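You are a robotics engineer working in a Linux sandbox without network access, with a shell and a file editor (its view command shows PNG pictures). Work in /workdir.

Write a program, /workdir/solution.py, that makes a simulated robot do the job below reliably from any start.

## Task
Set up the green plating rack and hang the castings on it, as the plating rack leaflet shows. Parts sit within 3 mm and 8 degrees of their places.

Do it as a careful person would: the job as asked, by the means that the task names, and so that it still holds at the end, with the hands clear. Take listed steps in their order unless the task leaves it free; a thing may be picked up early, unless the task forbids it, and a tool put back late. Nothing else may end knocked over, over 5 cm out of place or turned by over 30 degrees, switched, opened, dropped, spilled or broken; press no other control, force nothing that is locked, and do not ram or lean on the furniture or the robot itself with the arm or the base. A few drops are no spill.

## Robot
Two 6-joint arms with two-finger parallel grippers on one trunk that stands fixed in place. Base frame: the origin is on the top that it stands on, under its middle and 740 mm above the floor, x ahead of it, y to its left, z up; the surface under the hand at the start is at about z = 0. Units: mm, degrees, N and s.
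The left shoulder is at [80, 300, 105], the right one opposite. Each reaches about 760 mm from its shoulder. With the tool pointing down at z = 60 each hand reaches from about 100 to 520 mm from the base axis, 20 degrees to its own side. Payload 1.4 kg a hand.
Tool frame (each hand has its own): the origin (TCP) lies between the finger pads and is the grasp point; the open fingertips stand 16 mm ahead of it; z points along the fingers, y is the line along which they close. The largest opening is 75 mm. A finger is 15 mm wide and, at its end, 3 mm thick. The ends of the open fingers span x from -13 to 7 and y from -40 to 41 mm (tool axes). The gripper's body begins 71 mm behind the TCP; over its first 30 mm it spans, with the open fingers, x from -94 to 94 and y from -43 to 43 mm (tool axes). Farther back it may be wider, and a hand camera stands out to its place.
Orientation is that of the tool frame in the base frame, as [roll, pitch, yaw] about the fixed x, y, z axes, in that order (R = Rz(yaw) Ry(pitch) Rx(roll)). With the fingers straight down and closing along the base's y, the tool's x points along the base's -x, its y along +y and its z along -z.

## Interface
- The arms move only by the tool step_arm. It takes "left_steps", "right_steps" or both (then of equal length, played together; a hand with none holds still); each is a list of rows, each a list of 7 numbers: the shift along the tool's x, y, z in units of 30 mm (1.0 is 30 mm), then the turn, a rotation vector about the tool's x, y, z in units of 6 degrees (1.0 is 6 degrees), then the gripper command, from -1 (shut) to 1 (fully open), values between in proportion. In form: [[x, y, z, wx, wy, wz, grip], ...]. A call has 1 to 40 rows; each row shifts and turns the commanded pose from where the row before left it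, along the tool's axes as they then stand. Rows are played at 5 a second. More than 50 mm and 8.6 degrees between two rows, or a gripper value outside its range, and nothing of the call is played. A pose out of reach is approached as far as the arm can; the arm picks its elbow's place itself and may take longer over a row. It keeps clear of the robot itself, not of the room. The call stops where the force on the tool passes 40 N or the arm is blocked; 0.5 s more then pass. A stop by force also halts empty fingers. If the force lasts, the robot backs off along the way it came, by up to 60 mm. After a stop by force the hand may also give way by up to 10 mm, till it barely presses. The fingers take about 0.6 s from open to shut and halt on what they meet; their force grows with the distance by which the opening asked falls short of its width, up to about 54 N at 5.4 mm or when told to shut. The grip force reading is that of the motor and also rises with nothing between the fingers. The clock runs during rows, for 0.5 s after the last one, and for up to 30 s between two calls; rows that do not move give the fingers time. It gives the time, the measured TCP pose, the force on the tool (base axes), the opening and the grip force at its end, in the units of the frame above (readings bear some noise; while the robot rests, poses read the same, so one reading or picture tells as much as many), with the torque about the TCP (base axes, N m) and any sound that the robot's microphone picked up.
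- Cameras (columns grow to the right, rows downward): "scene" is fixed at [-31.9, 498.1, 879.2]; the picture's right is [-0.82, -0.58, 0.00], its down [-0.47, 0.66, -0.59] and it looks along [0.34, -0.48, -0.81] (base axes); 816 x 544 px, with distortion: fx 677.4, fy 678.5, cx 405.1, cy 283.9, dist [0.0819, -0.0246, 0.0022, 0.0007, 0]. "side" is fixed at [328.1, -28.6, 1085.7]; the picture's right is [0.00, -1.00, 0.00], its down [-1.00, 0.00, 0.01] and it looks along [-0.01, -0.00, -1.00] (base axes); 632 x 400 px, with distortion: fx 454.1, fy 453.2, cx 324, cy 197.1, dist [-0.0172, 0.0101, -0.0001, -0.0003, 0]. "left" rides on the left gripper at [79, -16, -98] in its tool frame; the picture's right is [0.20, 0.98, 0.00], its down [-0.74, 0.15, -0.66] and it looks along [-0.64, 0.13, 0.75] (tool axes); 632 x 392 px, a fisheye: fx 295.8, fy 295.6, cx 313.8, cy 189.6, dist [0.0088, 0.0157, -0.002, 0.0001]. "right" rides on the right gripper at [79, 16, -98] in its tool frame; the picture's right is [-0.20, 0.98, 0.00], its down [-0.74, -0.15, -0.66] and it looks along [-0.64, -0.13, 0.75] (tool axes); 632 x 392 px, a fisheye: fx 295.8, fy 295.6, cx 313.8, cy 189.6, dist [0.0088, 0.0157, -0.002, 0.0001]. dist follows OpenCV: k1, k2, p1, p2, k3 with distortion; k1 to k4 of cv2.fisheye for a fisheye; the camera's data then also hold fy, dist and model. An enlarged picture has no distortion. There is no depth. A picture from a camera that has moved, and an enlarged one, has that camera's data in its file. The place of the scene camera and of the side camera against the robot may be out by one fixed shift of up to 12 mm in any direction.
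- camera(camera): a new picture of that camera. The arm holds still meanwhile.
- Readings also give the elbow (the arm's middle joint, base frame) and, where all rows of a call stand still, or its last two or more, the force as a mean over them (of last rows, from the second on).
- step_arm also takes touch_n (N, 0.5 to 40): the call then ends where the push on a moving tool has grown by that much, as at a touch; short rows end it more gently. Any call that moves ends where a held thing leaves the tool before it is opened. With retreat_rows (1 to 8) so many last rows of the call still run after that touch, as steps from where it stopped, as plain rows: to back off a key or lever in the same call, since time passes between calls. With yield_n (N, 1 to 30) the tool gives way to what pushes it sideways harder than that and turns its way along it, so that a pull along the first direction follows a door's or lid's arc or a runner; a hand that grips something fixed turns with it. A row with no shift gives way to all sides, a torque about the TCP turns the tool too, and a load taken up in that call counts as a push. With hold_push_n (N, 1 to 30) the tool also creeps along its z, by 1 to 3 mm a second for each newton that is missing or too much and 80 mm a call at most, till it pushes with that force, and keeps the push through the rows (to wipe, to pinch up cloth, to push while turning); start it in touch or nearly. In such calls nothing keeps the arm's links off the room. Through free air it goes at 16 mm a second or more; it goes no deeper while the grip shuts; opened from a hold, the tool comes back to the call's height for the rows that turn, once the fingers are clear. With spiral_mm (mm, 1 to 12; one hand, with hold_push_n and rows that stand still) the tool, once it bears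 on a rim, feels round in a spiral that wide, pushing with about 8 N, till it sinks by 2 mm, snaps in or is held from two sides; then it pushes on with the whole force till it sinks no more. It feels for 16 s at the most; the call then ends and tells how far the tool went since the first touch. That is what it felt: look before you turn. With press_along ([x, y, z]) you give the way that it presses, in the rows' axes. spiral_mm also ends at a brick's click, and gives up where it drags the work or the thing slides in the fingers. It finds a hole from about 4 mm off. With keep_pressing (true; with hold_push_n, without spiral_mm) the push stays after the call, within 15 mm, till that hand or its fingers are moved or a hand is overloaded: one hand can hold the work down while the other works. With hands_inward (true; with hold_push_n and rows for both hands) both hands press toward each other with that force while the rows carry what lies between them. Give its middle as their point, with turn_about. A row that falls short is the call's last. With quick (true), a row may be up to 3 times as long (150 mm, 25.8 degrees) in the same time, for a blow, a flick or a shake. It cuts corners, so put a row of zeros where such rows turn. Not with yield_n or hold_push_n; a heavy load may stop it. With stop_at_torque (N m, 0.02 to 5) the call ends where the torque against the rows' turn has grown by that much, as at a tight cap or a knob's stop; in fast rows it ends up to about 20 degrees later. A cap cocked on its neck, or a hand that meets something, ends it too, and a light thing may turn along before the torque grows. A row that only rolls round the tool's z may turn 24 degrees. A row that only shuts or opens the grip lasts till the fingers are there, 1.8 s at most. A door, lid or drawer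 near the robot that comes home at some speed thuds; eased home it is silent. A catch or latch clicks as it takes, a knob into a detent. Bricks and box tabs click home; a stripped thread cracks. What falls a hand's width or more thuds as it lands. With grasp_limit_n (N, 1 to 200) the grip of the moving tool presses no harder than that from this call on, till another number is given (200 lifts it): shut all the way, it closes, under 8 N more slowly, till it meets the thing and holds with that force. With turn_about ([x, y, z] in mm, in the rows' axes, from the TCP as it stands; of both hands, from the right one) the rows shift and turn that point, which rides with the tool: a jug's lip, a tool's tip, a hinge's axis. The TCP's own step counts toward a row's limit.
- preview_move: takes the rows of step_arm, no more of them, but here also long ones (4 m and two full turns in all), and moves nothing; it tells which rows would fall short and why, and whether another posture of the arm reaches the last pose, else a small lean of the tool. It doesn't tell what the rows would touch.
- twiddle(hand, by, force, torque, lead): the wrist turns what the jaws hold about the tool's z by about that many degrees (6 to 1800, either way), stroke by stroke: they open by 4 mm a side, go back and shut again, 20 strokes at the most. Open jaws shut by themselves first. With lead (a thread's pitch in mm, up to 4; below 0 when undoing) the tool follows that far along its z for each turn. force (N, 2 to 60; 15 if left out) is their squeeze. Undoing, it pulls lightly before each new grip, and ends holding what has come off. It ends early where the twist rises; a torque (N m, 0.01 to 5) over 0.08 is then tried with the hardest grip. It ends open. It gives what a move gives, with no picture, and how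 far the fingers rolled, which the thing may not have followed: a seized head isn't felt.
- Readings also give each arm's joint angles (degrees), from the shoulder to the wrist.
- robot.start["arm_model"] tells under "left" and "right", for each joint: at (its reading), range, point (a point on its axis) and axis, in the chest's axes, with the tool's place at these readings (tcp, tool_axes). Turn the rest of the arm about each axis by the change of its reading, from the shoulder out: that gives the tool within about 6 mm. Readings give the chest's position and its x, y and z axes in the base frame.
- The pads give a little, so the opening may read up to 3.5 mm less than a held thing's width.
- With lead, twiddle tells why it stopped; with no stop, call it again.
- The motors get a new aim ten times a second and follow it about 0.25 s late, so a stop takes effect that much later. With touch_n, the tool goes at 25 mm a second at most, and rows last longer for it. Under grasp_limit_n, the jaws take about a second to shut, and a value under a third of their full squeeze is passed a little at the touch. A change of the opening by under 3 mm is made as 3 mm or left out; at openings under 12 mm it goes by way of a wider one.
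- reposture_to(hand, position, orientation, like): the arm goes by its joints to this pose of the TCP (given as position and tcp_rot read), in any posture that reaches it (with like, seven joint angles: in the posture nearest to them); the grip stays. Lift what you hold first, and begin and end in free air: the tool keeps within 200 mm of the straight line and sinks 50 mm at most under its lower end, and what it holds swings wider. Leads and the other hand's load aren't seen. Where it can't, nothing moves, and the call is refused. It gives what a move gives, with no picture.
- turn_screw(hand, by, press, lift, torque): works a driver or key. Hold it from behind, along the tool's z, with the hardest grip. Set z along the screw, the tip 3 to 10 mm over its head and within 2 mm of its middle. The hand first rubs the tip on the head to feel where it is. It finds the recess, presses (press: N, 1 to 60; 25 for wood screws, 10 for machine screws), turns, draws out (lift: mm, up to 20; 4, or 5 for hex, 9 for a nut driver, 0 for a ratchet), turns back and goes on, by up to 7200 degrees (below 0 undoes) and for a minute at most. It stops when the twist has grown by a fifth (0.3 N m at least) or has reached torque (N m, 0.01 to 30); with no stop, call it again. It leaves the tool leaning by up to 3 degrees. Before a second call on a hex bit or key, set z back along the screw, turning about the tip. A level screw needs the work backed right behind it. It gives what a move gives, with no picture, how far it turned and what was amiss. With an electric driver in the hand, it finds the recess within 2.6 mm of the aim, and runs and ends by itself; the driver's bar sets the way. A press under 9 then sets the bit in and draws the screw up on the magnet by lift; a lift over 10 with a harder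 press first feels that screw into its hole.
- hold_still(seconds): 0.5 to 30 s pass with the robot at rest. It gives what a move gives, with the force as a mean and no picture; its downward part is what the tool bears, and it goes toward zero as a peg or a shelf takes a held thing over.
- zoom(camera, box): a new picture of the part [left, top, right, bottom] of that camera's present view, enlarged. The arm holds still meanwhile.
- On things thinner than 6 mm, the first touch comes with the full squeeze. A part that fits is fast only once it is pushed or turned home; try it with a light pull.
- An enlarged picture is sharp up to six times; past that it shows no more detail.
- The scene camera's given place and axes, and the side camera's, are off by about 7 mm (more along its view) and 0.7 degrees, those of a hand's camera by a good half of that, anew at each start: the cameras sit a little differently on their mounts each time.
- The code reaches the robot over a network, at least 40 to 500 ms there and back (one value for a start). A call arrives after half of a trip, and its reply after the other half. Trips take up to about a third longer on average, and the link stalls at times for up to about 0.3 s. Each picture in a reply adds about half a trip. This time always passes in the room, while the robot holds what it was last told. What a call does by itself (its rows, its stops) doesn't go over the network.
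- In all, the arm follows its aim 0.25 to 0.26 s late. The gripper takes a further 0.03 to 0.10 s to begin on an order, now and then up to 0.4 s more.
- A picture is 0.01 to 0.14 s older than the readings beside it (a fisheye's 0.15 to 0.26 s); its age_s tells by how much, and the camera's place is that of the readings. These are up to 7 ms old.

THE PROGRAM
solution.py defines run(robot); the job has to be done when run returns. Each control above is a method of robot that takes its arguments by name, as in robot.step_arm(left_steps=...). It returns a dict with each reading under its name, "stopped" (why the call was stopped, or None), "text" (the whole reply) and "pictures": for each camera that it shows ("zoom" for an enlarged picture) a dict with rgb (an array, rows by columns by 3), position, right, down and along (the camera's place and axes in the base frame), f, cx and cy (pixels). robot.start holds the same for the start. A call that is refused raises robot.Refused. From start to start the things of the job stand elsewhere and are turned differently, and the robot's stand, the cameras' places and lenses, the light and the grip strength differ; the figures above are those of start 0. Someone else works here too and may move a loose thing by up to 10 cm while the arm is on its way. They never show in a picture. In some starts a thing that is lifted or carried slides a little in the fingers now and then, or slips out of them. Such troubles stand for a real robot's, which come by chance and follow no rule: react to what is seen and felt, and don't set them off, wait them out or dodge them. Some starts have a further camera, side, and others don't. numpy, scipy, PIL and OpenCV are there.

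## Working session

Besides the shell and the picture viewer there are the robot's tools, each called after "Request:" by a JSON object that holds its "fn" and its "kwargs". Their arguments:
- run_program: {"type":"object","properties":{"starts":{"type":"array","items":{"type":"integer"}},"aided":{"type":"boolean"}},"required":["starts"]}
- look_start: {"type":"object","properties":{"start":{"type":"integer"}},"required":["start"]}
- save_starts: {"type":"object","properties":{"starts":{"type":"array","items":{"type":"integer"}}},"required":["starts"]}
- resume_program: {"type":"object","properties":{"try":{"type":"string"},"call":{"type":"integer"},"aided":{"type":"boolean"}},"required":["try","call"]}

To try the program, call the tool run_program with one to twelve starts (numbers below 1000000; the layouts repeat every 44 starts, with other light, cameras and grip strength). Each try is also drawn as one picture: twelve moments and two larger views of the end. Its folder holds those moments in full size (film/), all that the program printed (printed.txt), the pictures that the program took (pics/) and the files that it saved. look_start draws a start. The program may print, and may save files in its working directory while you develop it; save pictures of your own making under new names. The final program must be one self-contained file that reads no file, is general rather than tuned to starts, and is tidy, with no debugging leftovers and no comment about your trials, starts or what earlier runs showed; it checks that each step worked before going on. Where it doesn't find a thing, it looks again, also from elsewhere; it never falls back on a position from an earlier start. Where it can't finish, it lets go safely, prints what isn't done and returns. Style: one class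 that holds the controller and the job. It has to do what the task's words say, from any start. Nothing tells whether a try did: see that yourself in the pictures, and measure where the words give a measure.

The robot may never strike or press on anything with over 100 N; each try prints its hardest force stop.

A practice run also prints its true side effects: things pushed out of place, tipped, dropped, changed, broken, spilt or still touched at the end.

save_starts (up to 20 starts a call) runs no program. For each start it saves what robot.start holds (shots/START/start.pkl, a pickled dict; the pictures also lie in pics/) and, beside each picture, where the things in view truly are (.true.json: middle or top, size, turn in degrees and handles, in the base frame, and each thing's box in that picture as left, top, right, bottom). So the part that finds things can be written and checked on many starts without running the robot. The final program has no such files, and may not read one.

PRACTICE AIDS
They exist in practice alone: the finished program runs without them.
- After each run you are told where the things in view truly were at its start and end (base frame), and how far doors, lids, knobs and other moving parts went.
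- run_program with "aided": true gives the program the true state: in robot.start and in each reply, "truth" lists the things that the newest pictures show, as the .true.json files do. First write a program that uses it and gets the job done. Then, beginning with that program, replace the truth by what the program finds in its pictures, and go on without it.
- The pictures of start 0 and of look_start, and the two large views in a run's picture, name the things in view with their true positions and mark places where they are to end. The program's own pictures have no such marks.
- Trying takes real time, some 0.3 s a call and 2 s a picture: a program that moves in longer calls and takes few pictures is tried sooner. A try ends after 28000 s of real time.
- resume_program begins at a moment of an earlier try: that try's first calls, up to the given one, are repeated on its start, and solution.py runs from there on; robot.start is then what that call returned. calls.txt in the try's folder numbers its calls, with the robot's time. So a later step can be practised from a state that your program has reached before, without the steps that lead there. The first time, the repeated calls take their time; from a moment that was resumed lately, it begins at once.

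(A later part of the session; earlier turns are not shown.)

Request:
{"fn": "run_program", "kwargs": {"starts": [21,22,24,25,26,28,29,30,31], "aided": true}}

```text
start 21: the program ran to its end; ended at 1480 s after 705 calls; force stops 0; side effects: none; picture: runs/030_start21/film.png
truly, at the start (base frame, mm): plating rack frame middle [390.0, 40.0, 108.0], turned -90.0 degrees; pronged bar middle [420.0, 209.0, 9.0], turned -5.0 degrees; pronged bar middle [307.0, 268.0, 9.0], turned -1.0 degrees; pronged bar middle [267.0, 318.0, 9.0], turned -1.0 degrees; cast ring middle [157.0, -177.0, 12.0], turned 105.0 degrees; cast ring middle [452.0, -118.0, 12.0], turned 30.0 degrees; cast ring middle [128.0, -51.0, 12.0], turned -68.0 degrees; cast ring middle [446.0, -346.0, 12.0], turned 41.0 degrees; cast medium hoop middle [308.0, -224.0, 20.0], turned -95.0 degrees; cast medium hoop middle [348.0, -227.0, 20.0], turned -95.0 degrees; cast medium hoop middle [388.0, -230.0, 20.0], turned -95.0 degrees; cast medium hoop middle [427.0, -234.0, 20.0], turned -95.0 degrees; cast large hoop middle [312.0, -168.0, 23.0], turned -95.0 degrees; cast large hoop middle [352.0, -171.0, 23.0], turned -95.0 degrees; cast large hoop middle [392.0, -175.0, 23.0], turned -95.0 degrees; cast large hoop middle [432.0, -178.0, 23.0], turned -95.0 degrees
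truly, at the end (base frame, mm): plating rack frame middle [390.0, 40.0, 108.0], turned -90.0 degrees; pronged bar middle [319.0, 41.0, 71.0], turned -90.0 degrees; pronged bar middle [409.0, 40.0, 171.0], turned -90.0 degrees; pronged bar middle [364.0, 41.0, 121.0], turned -90.0 degrees; cast ring middle [406.0, 66.0, 155.0], turned -90.0 degrees; cast ring middle [406.0, -38.0, 155.0], turned -88.0 degrees; cast ring middle [408.0, 118.0, 155.0], turned 90.0 degrees; cast ring middle [407.0, 14.0, 155.0], turned -92.0 degrees; cast medium hoop middle [363.0, 119.0, 102.0], turned -89.0 degrees; cast medium hoop middle [362.0, 67.0, 101.0], turned -90.0 degrees; cast medium hoop middle [362.0, 15.0, 101.0], turned -90.0 degrees; cast medium hoop middle [362.0, -37.0, 101.0], turned -91.0 degrees; cast large hoop middle [316.0, 118.0, 48.0], turned -89.0 degrees; cast large hoop middle [318.0, -37.0, 48.0], turned -92.0 degrees; cast large hoop middle [317.0, 67.0, 48.0], turned -90.0 degrees; cast large hoop middle [317.0, 14.0, 48.0], turned -90.0 degrees
b0.8/0 b0.8/0 b0.8/2 r1.7/1 r0.8/0 r0.8/2 r0.8/1 m2.0/1 m0.9/1 m0.7/1 m1.0/1 l0.7/2 l1.4/2 l1.0/2 l0.3/2 h1.6/3 h1.5/3

start 22: the program ran to its end; ended at 1787 s after 804 calls; force stops 0; side effects: none; picture: runs/030_start22/film.png
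truly, at the start (base frame, mm): plating rack frame middle [390.0, 40.0, 108.0], turned -90.0 degrees; pronged bar middle [270.0, 203.0, 9.0], turned -1.0 degrees; pronged bar middle [331.0, 301.0, 9.0], turned 0.0 degrees; pronged bar middle [379.0, 361.0, 9.0], turned -173.0 degrees; cast ring middle [473.0, -241.0, 12.0], turned -123.0 degrees; cast ring middle [458.0, -129.0, 12.0], turned 21.0 degrees; cast ring middle [413.0, -338.0, 12.0], turned -103.0 degrees; cast ring middle [484.0, -192.0, 12.0], turned -99.0 degrees; cast medium hoop middle [290.0, -197.0, 20.0], turned -90.0 degrees; cast medium hoop middle [330.0, -197.0, 20.0], turned -90.0 degrees; cast medium hoop middle [370.0, -197.0, 20.0], turned -90.0 degrees; cast medium hoop middle [410.0, -197.0, 20.0], turned -90.0 degrees; cast large hoop middle [290.0, -141.0, 23.0], turned -90.0 degrees; cast large hoop middle [330.0, -141.0, 23.0], turned -90.0 degrees; cast large hoop middle [370.0, -141.0, 23.0], turned -90.0 degrees; cast large hoop middle [410.0, -141.0, 23.0], turned -90.0 degrees
truly, at the end (base frame, mm): plating rack frame middle [390.0, 40.0, 108.0], turned -90.0 degrees; pronged bar middle [319.0, 41.0, 71.0], turned -90.0 degrees; pronged bar middle [364.0, 41.0, 121.0], turned -90.0 degrees; pronged bar middle [409.0, 40.0, 171.0], turned -90.0 degrees; cast ring middle [408.0, -38.0, 155.0], turned -90.0 degrees; cast ring middle [408.0, 67.0, 155.0], turned -89.0 degrees; cast ring middle [406.0, 118.0, 155.0], turned -89.0 degrees; cast ring middle [407.0, 14.0, 155.0], turned -90.0 degrees; cast medium hoop middle [363.0, 67.0, 101.0], turned -90.0 degrees; cast medium hoop middle [362.0, 119.0, 101.0], turned -89.0 degrees; cast medium hoop middle [362.0, 15.0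, 101.0], turned -91.0 degrees; cast medium hoop middle [361.0, -37.0, 101.0], turned -89.0 degrees; cast large hoop middle [317.0, 119.0, 49.0], turned -89.0 degrees; cast large hoop middle [317.0, -38.0, 48.0], turned -92.0 degrees; cast large hoop middle [316.0, 67.0, 49.0], turned -89.0 degrees; cast large hoop middle [317.0, 14.0, 48.0], turned -90.0 degrees
b0.1/0 b1.0/1 b0.8/2 r0.2/0 r1.5/1 r0.3/1 r1.6/0 m0.9/0 m1.3/1 m0.9/0 m1.0/1 l0.8/2 l0.4/2 l1.2/2 l0.9/2 h1.7/3 h1.6/3

start 24: the program ran to its end; ended at 1382 s after 643 calls; force stops 0; side effects: none; picture: runs/030_start24/film.png
truly, at the start (base frame, mm): plating rack frame middle [390.0, 4.0, 108.0], turned -93.0 degrees; pronged bar middle [410.0, 172.0, 9.0], turned 2.0 degrees; pronged bar middle [350.0, 220.0, 9.0], turned 0.0 degrees; pronged bar middle [495.0, 292.0, 9.0], turned -166.0 degrees; cast ring middle [237.0, -324.0, 12.0], turned -1.0 degrees; cast ring middle [193.0, -170.0, 12.0], turned 120.0 degrees; cast ring middle [382.0, -408.0, 12.0], turned -93.0 degrees; cast ring middle [334.0, -410.0, 12.0], turned 120.0 degrees; cast medium hoop middle [327.0, -224.0, 20.0], turned -105.0 degrees; cast medium hoop middle [366.0, -235.0, 20.0], turned -105.0 degrees; cast medium hoop middle [404.0, -246.0, 20.0], turned -105.0 degrees; cast medium hoop middle [443.0, -256.0, 20.0], turned -105.0 degrees; cast large hoop middle [342.0, -170.0, 23.0], turned -105.0 degrees; cast large hoop middle [380.0, -181.0, 23.0], turned -105.0 degrees; cast large hoop middle [419.0, -192.0, 23.0], turned -105.0 degrees; cast large hoop middle [458.0, -202.0, 23.0], turned -105.0 degrees
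truly, at the end (base frame, mm): plating rack frame middle [390.0, 4.0, 108.0], turned -93.0 degrees; pronged bar middle [364.0, 6.0, 121.0], turned -93.0 degrees; pronged bar middle [319.0, 8.0, 71.0], turned -93.0 degrees; pronged bar middle [408.0, 2.0, 171.0], turned -93.0 degrees; cast ring middle [408.0, 28.0, 155.0], turned 87.0 degrees; cast ring middle [403.0, -76.0, 155.0], turned -94.0 degrees; cast ring middle [410.0, 80.0, 155.0], turned -93.0 degrees; cast ring middle [406.0, -24.0, 155.0], turned 87.0 degrees; cast medium hoop middle [366.0, 84.0, 101.0], turned -92.0 degrees; cast medium hoop middle [363.0, 32.0, 101.0], turned -93.0 degrees; cast medium hoop middle [361.0, -20.0, 101.0], turned -92.0 degrees; cast medium hoop middle [358.0, -72.0, 101.0], turned -93.0 degrees; cast large hoop middle [316.0, -17.0, 49.0], turned -97.0 degrees; cast large hoop middle [318.0, 34.0, 48.0], turned -93.0 degrees; cast large hoop middle [322.0, 86.0, 49.0], turned -92.0 degrees; cast large hoop middle [313.0, -69.0, 48.0], turned -94.0 degrees
b0.9/0 b0.6/0 b1.1/1 r1.1/1 r0.9/1 r1.6/1 r1.2/1 m1.1/1 m0.7/1 m1.3/1 m0.6/1 l1.2/2 l1.2/2 l0.6/2 l0.9/2 h1.5/3 h1.3/3

start 25: the program ran to its end; ended at 2035 s after 796 calls; force stops 0; side effects: none; picture: runs/030_start25/film.png
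truly, at the start (base frame, mm): plating rack frame middle [340.0, 90.0, 108.0], turned -90.0 degrees; pronged bar middle [279.0, 262.0, 9.0], turned -1.0 degrees; pronged bar middle [268.0, 318.0, 9.0], turned -2.0 degrees; pronged bar middle [227.0, 400.0, 9.0], turned -16.0 degrees; cast ring middle [419.0, -131.0, 12.0], turned 46.0 degrees; cast ring middle [93.0, -54.0, 12.0], turned 47.0 degrees; cast ring middle [414.0, -193.0, 12.0], turned 178.0 degrees; cast ring middle [351.0, -261.0, 12.0], turned 157.0 degrees; cast medium hoop middle [217.0, -143.0, 20.0], turned -85.0 degrees; cast medium hoop middle [257.0, -139.0, 20.0], turned -85.0 degrees; cast medium hoop middle [296.0, -136.0, 20.0], turned -85.0 degrees; cast medium hoop middle [336.0, -133.0, 20.0], turned -85.0 degrees; cast large hoop middle [212.0, -87.0, 23.0], turned -85.0 degrees; cast large hoop middle [252.0, -84.0, 23.0], turned -85.0 degrees; cast large hoop middle [292.0, -80.0, 23.0], turned -85.0 degrees; cast large hoop middle [332.0, -77.0, 23.0], turned -85.0 degrees
truly, at the end (base frame, mm): plating rack frame middle [340.0, 90.0, 108.0], turned -90.0 degrees; pronged bar middle [269.0, 89.0, 71.0], turned -90.0 degrees; pronged bar middle [359.0, 91.0, 171.0], turned -90.0 degrees; pronged bar middle [314.0, 91.0, 121.0], turned -90.0 degrees; cast ring middle [356.0, 13.0, 155.0], turned -89.0 degrees; cast ring middle [358.0, 169.0, 155.0], turned -90.0 degrees; cast ring middle [357.0, 65.0, 155.0], turned 90.0 degrees; cast ring middle [358.0, 117.0, 155.0], turned 90.0 degrees; cast medium hoop middle [312.0, 13.0, 101.0], turned -91.0 degrees; cast medium hoop middle [313.0, 65.0, 101.0], turned -90.0 degrees; cast medium hoop middle [313.0, 169.0, 102.0], turned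 -90.0 degrees; cast medium hoop middle [313.0, 117.0, 101.0], turned -90.0 degrees; cast large hoop middle [267.0, 114.0, 48.0], turned -90.0 degrees; cast large hoop middle [267.0, 167.0, 48.0], turned -81.0 degrees; cast large hoop middle [268.0, 10.0, 49.0], turned -91.0 degrees; cast large hoop middle [266.0, 62.0, 48.0], turned 93.0 degrees
b0.9/1 b0.6/1 b1.1/2 r0.9/0 r1.3/0 r1.0/0 r1.0/1 m1.2/1 m1.0/1 m1.2/1 m0.8/2 l1.0/3 l1.8/2 l1.5/2 l1.2/1 h1.4/3 h-

start 26: the program ran to its end; ended at 1378 s after 619 calls; force stops 0; side effects: none; picture: runs/030_start26/film.png
truly, at the start (base frame, mm): plating rack frame middle [387.0, 33.0, 108.0], turned -85.0 degrees; pronged bar middle [333.0, 203.0, 9.0], turned 3.0 degrees; pronged bar middle [352.0, 259.0, 9.0], turned 3.0 degrees; pronged bar middle [241.0, 356.0, 9.0], turned -10.0 degrees; cast ring middle [237.0, -336.0, 12.0], turned 43.0 degrees; cast ring middle [131.0, -155.0, 12.0], turned 53.0 degrees; cast ring middle [458.0, -152.0, 12.0], turned 135.0 degrees; cast ring middle [189.0, -234.0, 12.0], turned -36.0 degrees; cast medium hoop middle [257.0, -222.0, 20.0], turned -94.0 degrees; cast medium hoop middle [297.0, -225.0, 20.0], turned -94.0 degrees; cast medium hoop middle [337.0, -227.0, 20.0], turned -94.0 degrees; cast medium hoop middle [377.0, -230.0, 20.0], turned -94.0 degrees; cast large hoop middle [261.0, -166.0, 23.0], turned -94.0 degrees; cast large hoop middle [301.0, -169.0, 23.0], turned -94.0 degrees; cast large hoop middle [341.0, -172.0, 23.0], turned -94.0 degrees; cast large hoop middle [381.0, -174.0, 23.0], turned -94.0 degrees
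truly, at the end (base frame, mm): plating rack frame middle [388.0, 33.0, 108.0], turned -85.0 degrees; pronged bar middle [361.0, 32.0, 121.0], turned -85.0 degrees; pronged bar middle [316.0, 28.0, 71.0], turned -85.0 degrees; pronged bar middle [406.0, 36.0, 171.0], turned -85.0 degrees; cast ring middle [402.0, 61.0, 155.0], turned 95.0 degrees; cast ring middle [406.0, 9.0, 155.0], turned -84.0 degrees; cast ring middle [411.0, -43.0, 155.0], turned 93.0 degrees; cast ring middle [397.0, 113.0, 155.0], turned 95.0 degrees; cast medium hoop middle [365.0, -46.0, 101.0], turned 91.0 degrees; cast medium hoop middle [358.0, 58.0, 101.0], turned -85.0 degrees; cast medium hoop middle [352.0, 109.0, 101.0], turned -86.0 degrees; cast medium hoop middle [362.0, 6.0, 101.0], turned -85.0 degrees; cast large hoop middle [312.0, 53.0, 49.0], turned -85.0 degrees; cast large hoop middle [307.0, 105.0, 48.0], turned -84.0 degrees; cast large hoop middle [319.0, -50.0, 48.0], turned -87.0 degrees; cast large hoop middle [317.0, 2.0, 49.0], turned -84.0 degrees
b0.9/1 b0.6/2 b0.3/1 r0.8/1 r0.6/1 r0.6/1 r0.8/1 m1.0/2 m1.4/2 m0.8/2 m0.9/2 l0.8/2 l2.1/2 l0.6/2 l0.9/2 h1.6/2 h1.6/2

start 28: the program ran to its end; ended at 1376 s after 626 calls; force stops 0; side effects: none; picture: runs/030_start28/film.png
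truly, at the start (base frame, mm): plating rack frame middle [395.0, 90.0, 108.0], turned -88.0 degrees; pronged bar middle [383.0, 268.0, 9.0], turned -4.0 degrees; pronged bar middle [399.0, 338.0, 9.0], turned 7.0 degrees; pronged bar middle [292.0, 428.0, 9.0], turned 0.0 degrees; cast ring middle [472.0, -81.0, 12.0], turned -27.0 degrees; cast ring middle [191.0, -112.0, 12.0], turned -178.0 degrees; cast ring middle [418.0, -269.0, 12.0], turned -174.0 degrees; cast ring middle [405.0, -314.0, 12.0], turned -66.0 degrees; cast medium hoop middle [294.0, -145.0, 20.0], turned -87.0 degrees; cast medium hoop middle [334.0, -143.0, 20.0], turned -87.0 degrees; cast medium hoop middle [374.0, -141.0, 20.0], turned -87.0 degrees; cast medium hoop middle [414.0, -139.0, 20.0], turned -87.0 degrees; cast large hoop middle [291.0, -89.0, 23.0], turned -87.0 degrees; cast large hoop middle [331.0, -87.0, 23.0], turned -87.0 degrees; cast large hoop middle [371.0, -85.0, 23.0], turned -87.0 degrees; cast large hoop middle [411.0, -83.0, 23.0], turned -87.0 degrees
truly, at the end (base frame, mm): plating rack frame middle [395.0, 90.0, 108.0], turned -88.0 degrees; pronged bar middle [324.0, 88.0, 71.0], turned -88.0 degrees; pronged bar middle [369.0, 89.0, 121.0], turned -88.0 degrees; pronged bar middle [414.0, 90.0, 171.0], turned -88.0 degrees; cast ring middle [412.0, 65.0, 155.0], turned -88.0 degrees; cast ring middle [410.0, 168.0, 155.0], turned -88.0 degrees; cast ring middle [416.0, 13.0, 155.0], turned -89.0 degrees; cast ring middle [411.0, 116.0, 155.0], turned -87.0 degrees; cast medium hoop middle [364.0, 166.0, 102.0], turned -87.0 degrees; cast medium hoop middle [366.0, 114.0, 101.0], turned -89.0 degrees; cast medium hoop middle [368.0, 62.0, 101.0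], turned -89.0 degrees; cast medium hoop middle [372.0, 11.0, 102.0], turned -89.0 degrees; cast large hoop middle [319.0, 166.0, 48.0], turned -87.0 degrees; cast large hoop middle [326.0, 10.0, 48.0], turned -92.0 degrees; cast large hoop middle [321.0, 114.0, 49.0], turned -90.0 degrees; cast large hoop middle [324.0, 62.0, 49.0], turned 94.0 degrees
b1.2/1 b1.6/1 b1.2/2 r1.8/0 r1.0/0 r0.9/1 r1.0/2 m1.1/1 m1.1/0 m0.7/0 m1.7/0 l0.8/2 l0.6/2 l0.8/2 l0.9/1 h1.5/3 h1.4/3

start 29: the program ran to its end; ended at 1514 s after 615 calls; force stops 0; side effects: none; picture: runs/030_start29/film.png
truly, at the start (base frame, mm): plating rack frame middle [380.0, 52.0, 108.0], turned -94.0 degrees; pronged bar middle [350.0, 214.0, 9.0], turned 0.0 degrees; pronged bar middle [370.0, 268.0, 9.0], turned 1.0 degrees; pronged bar middle [488.0, 337.0, 9.0], turned -7.0 degrees; cast ring middle [194.0, -52.0, 12.0], turned -7.0 degrees; cast ring middle [349.0, -379.0, 12.0], turned -9.0 degrees; cast ring middle [237.0, -178.0, 12.0], turned 70.0 degrees; cast ring middle [460.0, -352.0, 12.0], turned 106.0 degrees; cast medium hoop middle [316.0, -202.0, 20.0], turned -79.0 degrees; cast medium hoop middle [355.0, -195.0, 20.0], turned -79.0 degrees; cast medium hoop middle [395.0, -187.0, 20.0], turned -79.0 degrees; cast medium hoop middle [434.0, -180.0, 20.0], turned -79.0 degrees; cast large hoop middle [306.0, -147.0, 23.0], turned -79.0 degrees; cast large hoop middle [345.0, -140.0, 23.0], turned -79.0 degrees; cast large hoop middle [384.0, -132.0, 23.0], turned -79.0 degrees; cast large hoop middle [424.0, -125.0, 23.0], turned -79.0 degrees
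truly, at the end (base frame, mm): plating rack frame middle [380.0, 52.0, 108.0], turned -94.0 degrees; pronged bar middle [353.0, 55.0, 121.0], turned -94.0 degrees; pronged bar middle [308.0, 58.0, 71.0], turned -94.0 degrees; pronged bar middle [398.0, 51.0, 171.0], turned -94.0 degrees; cast ring middle [402.0, 129.0, 155.0], turned 86.0 degrees; cast ring middle [395.0, 25.0, 155.0], turned 86.0 degrees; cast ring middle [398.0, 77.0, 155.0], turned 86.0 degrees; cast ring middle [389.0, -27.0, 155.0], turned 85.0 degrees; cast medium hoop middle [358.0, 133.0, 101.0], turned -94.0 degrees; cast medium hoop middle [354.0, 81.0, 101.0], turned -94.0 degrees; cast medium hoop middle [350.0, 29.0, 101.0], turned -94.0 degrees; cast medium hoop middle [345.0, -23.0, 101.0], turned -96.0 degrees; cast large hoop middle [312.0, 136.0, 48.0], turned -94.0 degrees; cast large hoop middle [301.0, -20.0, 48.0], turned -96.0 degrees; cast large hoop middle [309.0, 84.0, 48.0], turned -95.0 degrees; cast large hoop middle [304.0, 32.0, 48.0], turned -91.0 degrees
b1.0/1 b0.7/1 b0.9/1 r0.9/1 r0.6/1 r1.1/1 r0.7/1 m0.9/1 m1.1/1 m1.0/0 m0.7/0 l0.3/1 l0.7/1 l1.8/1 l1.0/5 h1.7/3 h1.7/3

start 30: the program ran to its end; ended at 1692 s after 637 calls; force stops 0; side effects: none; picture: runs/030_start30/film.png
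truly, at the start (base frame, mm): plating rack frame middle [368.0, 86.0, 108.0], turned -86.0 degrees; pronged bar middle [347.0, 258.0, 9.0], turned 2.0 degrees; pronged bar middle [333.0, 305.0, 9.0], turned 0.0 degrees; pronged bar middle [279.0, 392.0, 9.0], turned 14.0 degrees; cast ring middle [212.0, -28.0, 12.0], turned 4.0 degrees; cast ring middle [462.0, -141.0, 12.0], turned -40.0 degrees; cast ring middle [461.0, -209.0, 12.0], turned -132.0 degrees; cast ring middle [180.0, -194.0, 12.0], turned -111.0 degrees; cast medium hoop middle [282.0, -163.0, 20.0], turned -90.0 degrees; cast medium hoop middle [322.0, -163.0, 20.0], turned -90.0 degrees; cast medium hoop middle [362.0, -163.0, 20.0], turned -90.0 degrees; cast medium hoop middle [402.0, -162.0, 20.0], turned -90.0 degrees; cast large hoop middle [282.0, -107.0, 23.0], turned -90.0 degrees; cast large hoop middle [322.0, -107.0, 23.0], turned -90.0 degrees; cast large hoop middle [362.0, -107.0, 23.0], turned -90.0 degrees; cast large hoop middle [402.0, -106.0, 23.0], turned -90.0 degrees
truly, at the end (base frame, mm): plating rack frame middle [368.0, 86.0, 108.0], turned -86.0 degrees; pronged bar middle [297.0, 82.0, 71.0], turned -86.0 degrees; pronged bar middle [342.0, 85.0, 121.0], turned -86.0 degrees; pronged bar middle [387.0, 88.0, 171.0], turned -86.0 degrees; cast ring middle [377.0, 166.0, 155.0], turned -85.0 degrees; cast ring middle [383.0, 114.0, 155.0], turned -85.0 degrees; cast ring middle [388.0, 62.0, 155.0], turned 93.0 degrees; cast ring middle [392.0, 10.0, 155.0], turned -86.0 degrees; cast medium hoop middle [346.0, 7.0, 101.0], turned -86.0 degrees; cast medium hoop middle [334.0, 163.0, 101.0], turned -84.0 degrees; cast medium hoop middle [340.0, 111.0, 101.0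], turned -85.0 degrees; cast medium hoop middle [342.0, 59.0, 101.0], turned -85.0 degrees; cast large hoop middle [290.0, 160.0, 49.0], turned -87.0 degrees; cast large hoop middle [303.0, 5.0, 49.0], turned -87.0 degrees; cast large hoop middle [293.0, 108.0, 48.0], turned -87.0 degrees; cast large hoop middle [298.0, 55.0, 48.0], turned -85.0 degrees
b1.1/1 b0.9/1 b0.6/2 r1.9/1 r0.4/1 r1.5/0 r0.9/0 m0.9/1 m2.0/1 m1.0/1 m0.8/1 l1.3/2 l2.0/2 l0.9/3 l0.8/2 h1.5/3 h0.9/2

start 31: the program ran to its end; ended at 2134 s after 749 calls; force stops 0; side effects: none; picture: runs/030_start31/film.png
truly, at the start (base frame, mm): plating rack frame middle [371.0, 40.0, 108.0], turned -90.0 degrees; pronged bar middle [440.0, 208.0, 9.0], turned 6.0 degrees; pronged bar middle [293.0, 296.0, 9.0], turned 3.0 degrees; pronged bar middle [332.0, 357.0, 9.0], turned 175.0 degrees; cast ring middle [247.0, -192.0, 12.0], turned -7.0 degrees; cast ring middle [243.0, -315.0, 12.0], turned 118.0 degrees; cast ring middle [367.0, -352.0, 12.0], turned -155.0 degrees; cast ring middle [164.0, -56.0, 12.0], turned 146.0 degrees; cast medium hoop middle [323.0, -186.0, 20.0], turned -94.0 degrees; cast medium hoop middle [363.0, -189.0, 20.0], turned -94.0 degrees; cast medium hoop middle [403.0, -192.0, 20.0], turned -94.0 degrees; cast medium hoop middle [443.0, -195.0, 20.0], turned -94.0 degrees; cast large hoop middle [328.0, -130.0, 23.0], turned -94.0 degrees; cast large hoop middle [368.0, -133.0, 23.0], turned -94.0 degrees; cast large hoop middle [407.0, -136.0, 23.0], turned -94.0 degrees; cast large hoop middle [447.0, -139.0, 23.0], turned -94.0 degrees
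truly, at the end (base frame, mm): plating rack frame middle [371.0, 40.0, 108.0], turned -90.0 degrees; pronged bar middle [300.0, 40.0, 71.0], turned -90.0 degrees; pronged bar middle [345.0, 41.0, 121.0], turned -90.0 degrees; pronged bar middle [390.0, 40.0, 171.0], turned -90.0 degrees; cast ring middle [388.0, 118.0, 155.0], turned -89.0 degrees; cast ring middle [388.0, 14.0, 155.0], turned -89.0 degrees; cast ring middle [389.0, 67.0, 155.0], turned -90.0 degrees; cast ring middle [388.0, -38.0, 155.0], turned -92.0 degrees; cast medium hoop middle [341.0, 119.0, 101.0], turned -89.0 degrees; cast medium hoop middle [341.0, 67.0, 101.0], turned -90.0 degrees; cast medium hoop middle [344.0, 15.0, 101.0], turned -89.0 degrees; cast medium hoop middle [344.0, -37.0, 101.0], turned -89.0 degrees; cast large hoop middle [299.0, -37.0, 48.0], turned 92.0 degrees; cast large hoop middle [295.0, 67.0, 48.0], turned 91.0 degrees; cast large hoop middle [299.0, 14.0, 49.0], turned 94.0 degrees; cast large hoop middle [296.0, 118.0, 48.0], turned -89.0 degrees
b1.0/0 b0.8/1 b0.1/1 r1.0/0 r1.0/1 r0.3/1 r0.3/1 m1.7/1 m1.7/1 m1.2/0 m1.4/0 l0.8/2 l1.1/2 l1.9/1 l1.6/2 h1.5/3 h0.9/3
```

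```bash
cd /workdir && ./sm.sh 30.25 | tail -60
```

```text
[112] -> left [275 330 9.] via (([395., 360., 9.]), 90) 12.2; [126] TOUCH -1.7 [-.3 .4 1.7 0 .1 .1]; [138] the bar does not go into its seat; [143] TOUCH -.3 [.6 -1.1 0 .2 -.1 -.]; [170] the bar has shifted in the left hand; [174] TOUCH .1 [-.5 .4 .3 0 -.3 -.1]; [299] -> right [419 -132 12.] via (([395., -120., 12.]), 90) 11.4; [312] TOUCH -1.5 [.7 .1 1.4 .2 .1 -.1]; [423] -> right [217 -141 20.] via (([215., -280., 15.]), 90) 11.1; [437] TOUCH -2.3 [-.1 -.5 2.4 .1 -.1 .]; [486] the large does not go into its seat; [492] TOUCH -10.1 [-4.5 .8 9.1 0 .2 -.]; [623] shift_casting large; [637] shift_casting large; [644] the fingers missed the large; [650] shift_casting large; [667] shift_casting large; [690] -> left [206 2 6.] via (([260., 240., 6.]), 120) 12.2; [698] the fingers missed the hook; [706] -> left [205 1 6.] via (([215., 240., 6.]), 150) 13.3; [720] TOUCH -1.2 [1 -.6 .8 0 0 .2]; [753] turn_hook hook; [777] no hook can be taken; [785] no hook can be taken; [794] no hook can be taken; [796] not done: a hook is missing from the rack; 
```

```bash
cd /workdir && wc -l src/*.py
```

```text
   124 src/p0.py
   186 src/p1.py
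   314 src/p2.py
   448 src/p3.py
   452 src/p4.py
   631 src/p5.py
  2155 total
Run 021: bar sight fails only because side face is grey + 1.5px too strict at 5px/mm. dbg.pkl must stay <40MB (restarts).
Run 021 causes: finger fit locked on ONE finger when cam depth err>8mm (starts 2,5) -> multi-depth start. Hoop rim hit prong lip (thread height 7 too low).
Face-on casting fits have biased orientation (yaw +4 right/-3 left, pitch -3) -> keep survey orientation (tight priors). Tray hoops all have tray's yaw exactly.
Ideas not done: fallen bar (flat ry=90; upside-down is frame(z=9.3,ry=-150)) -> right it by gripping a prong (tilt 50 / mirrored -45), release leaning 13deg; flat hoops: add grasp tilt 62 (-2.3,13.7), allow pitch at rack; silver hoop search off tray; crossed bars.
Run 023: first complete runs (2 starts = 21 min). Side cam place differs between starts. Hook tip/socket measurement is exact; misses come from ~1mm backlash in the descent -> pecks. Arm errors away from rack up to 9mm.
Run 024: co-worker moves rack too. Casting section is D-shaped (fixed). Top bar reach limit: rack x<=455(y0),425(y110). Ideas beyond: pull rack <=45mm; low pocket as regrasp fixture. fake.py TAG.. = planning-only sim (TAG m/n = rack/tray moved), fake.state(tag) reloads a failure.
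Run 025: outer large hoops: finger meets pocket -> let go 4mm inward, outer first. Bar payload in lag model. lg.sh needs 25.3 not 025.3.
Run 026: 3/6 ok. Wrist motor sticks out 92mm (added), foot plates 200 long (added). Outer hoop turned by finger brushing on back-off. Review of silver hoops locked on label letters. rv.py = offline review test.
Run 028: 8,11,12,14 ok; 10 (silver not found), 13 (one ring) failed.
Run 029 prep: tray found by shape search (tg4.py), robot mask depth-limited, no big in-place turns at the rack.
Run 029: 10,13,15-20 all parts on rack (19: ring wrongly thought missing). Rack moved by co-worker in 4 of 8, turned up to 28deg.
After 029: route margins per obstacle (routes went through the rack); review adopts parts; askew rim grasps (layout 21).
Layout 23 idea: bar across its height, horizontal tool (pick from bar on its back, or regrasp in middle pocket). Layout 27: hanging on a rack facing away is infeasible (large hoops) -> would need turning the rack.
```

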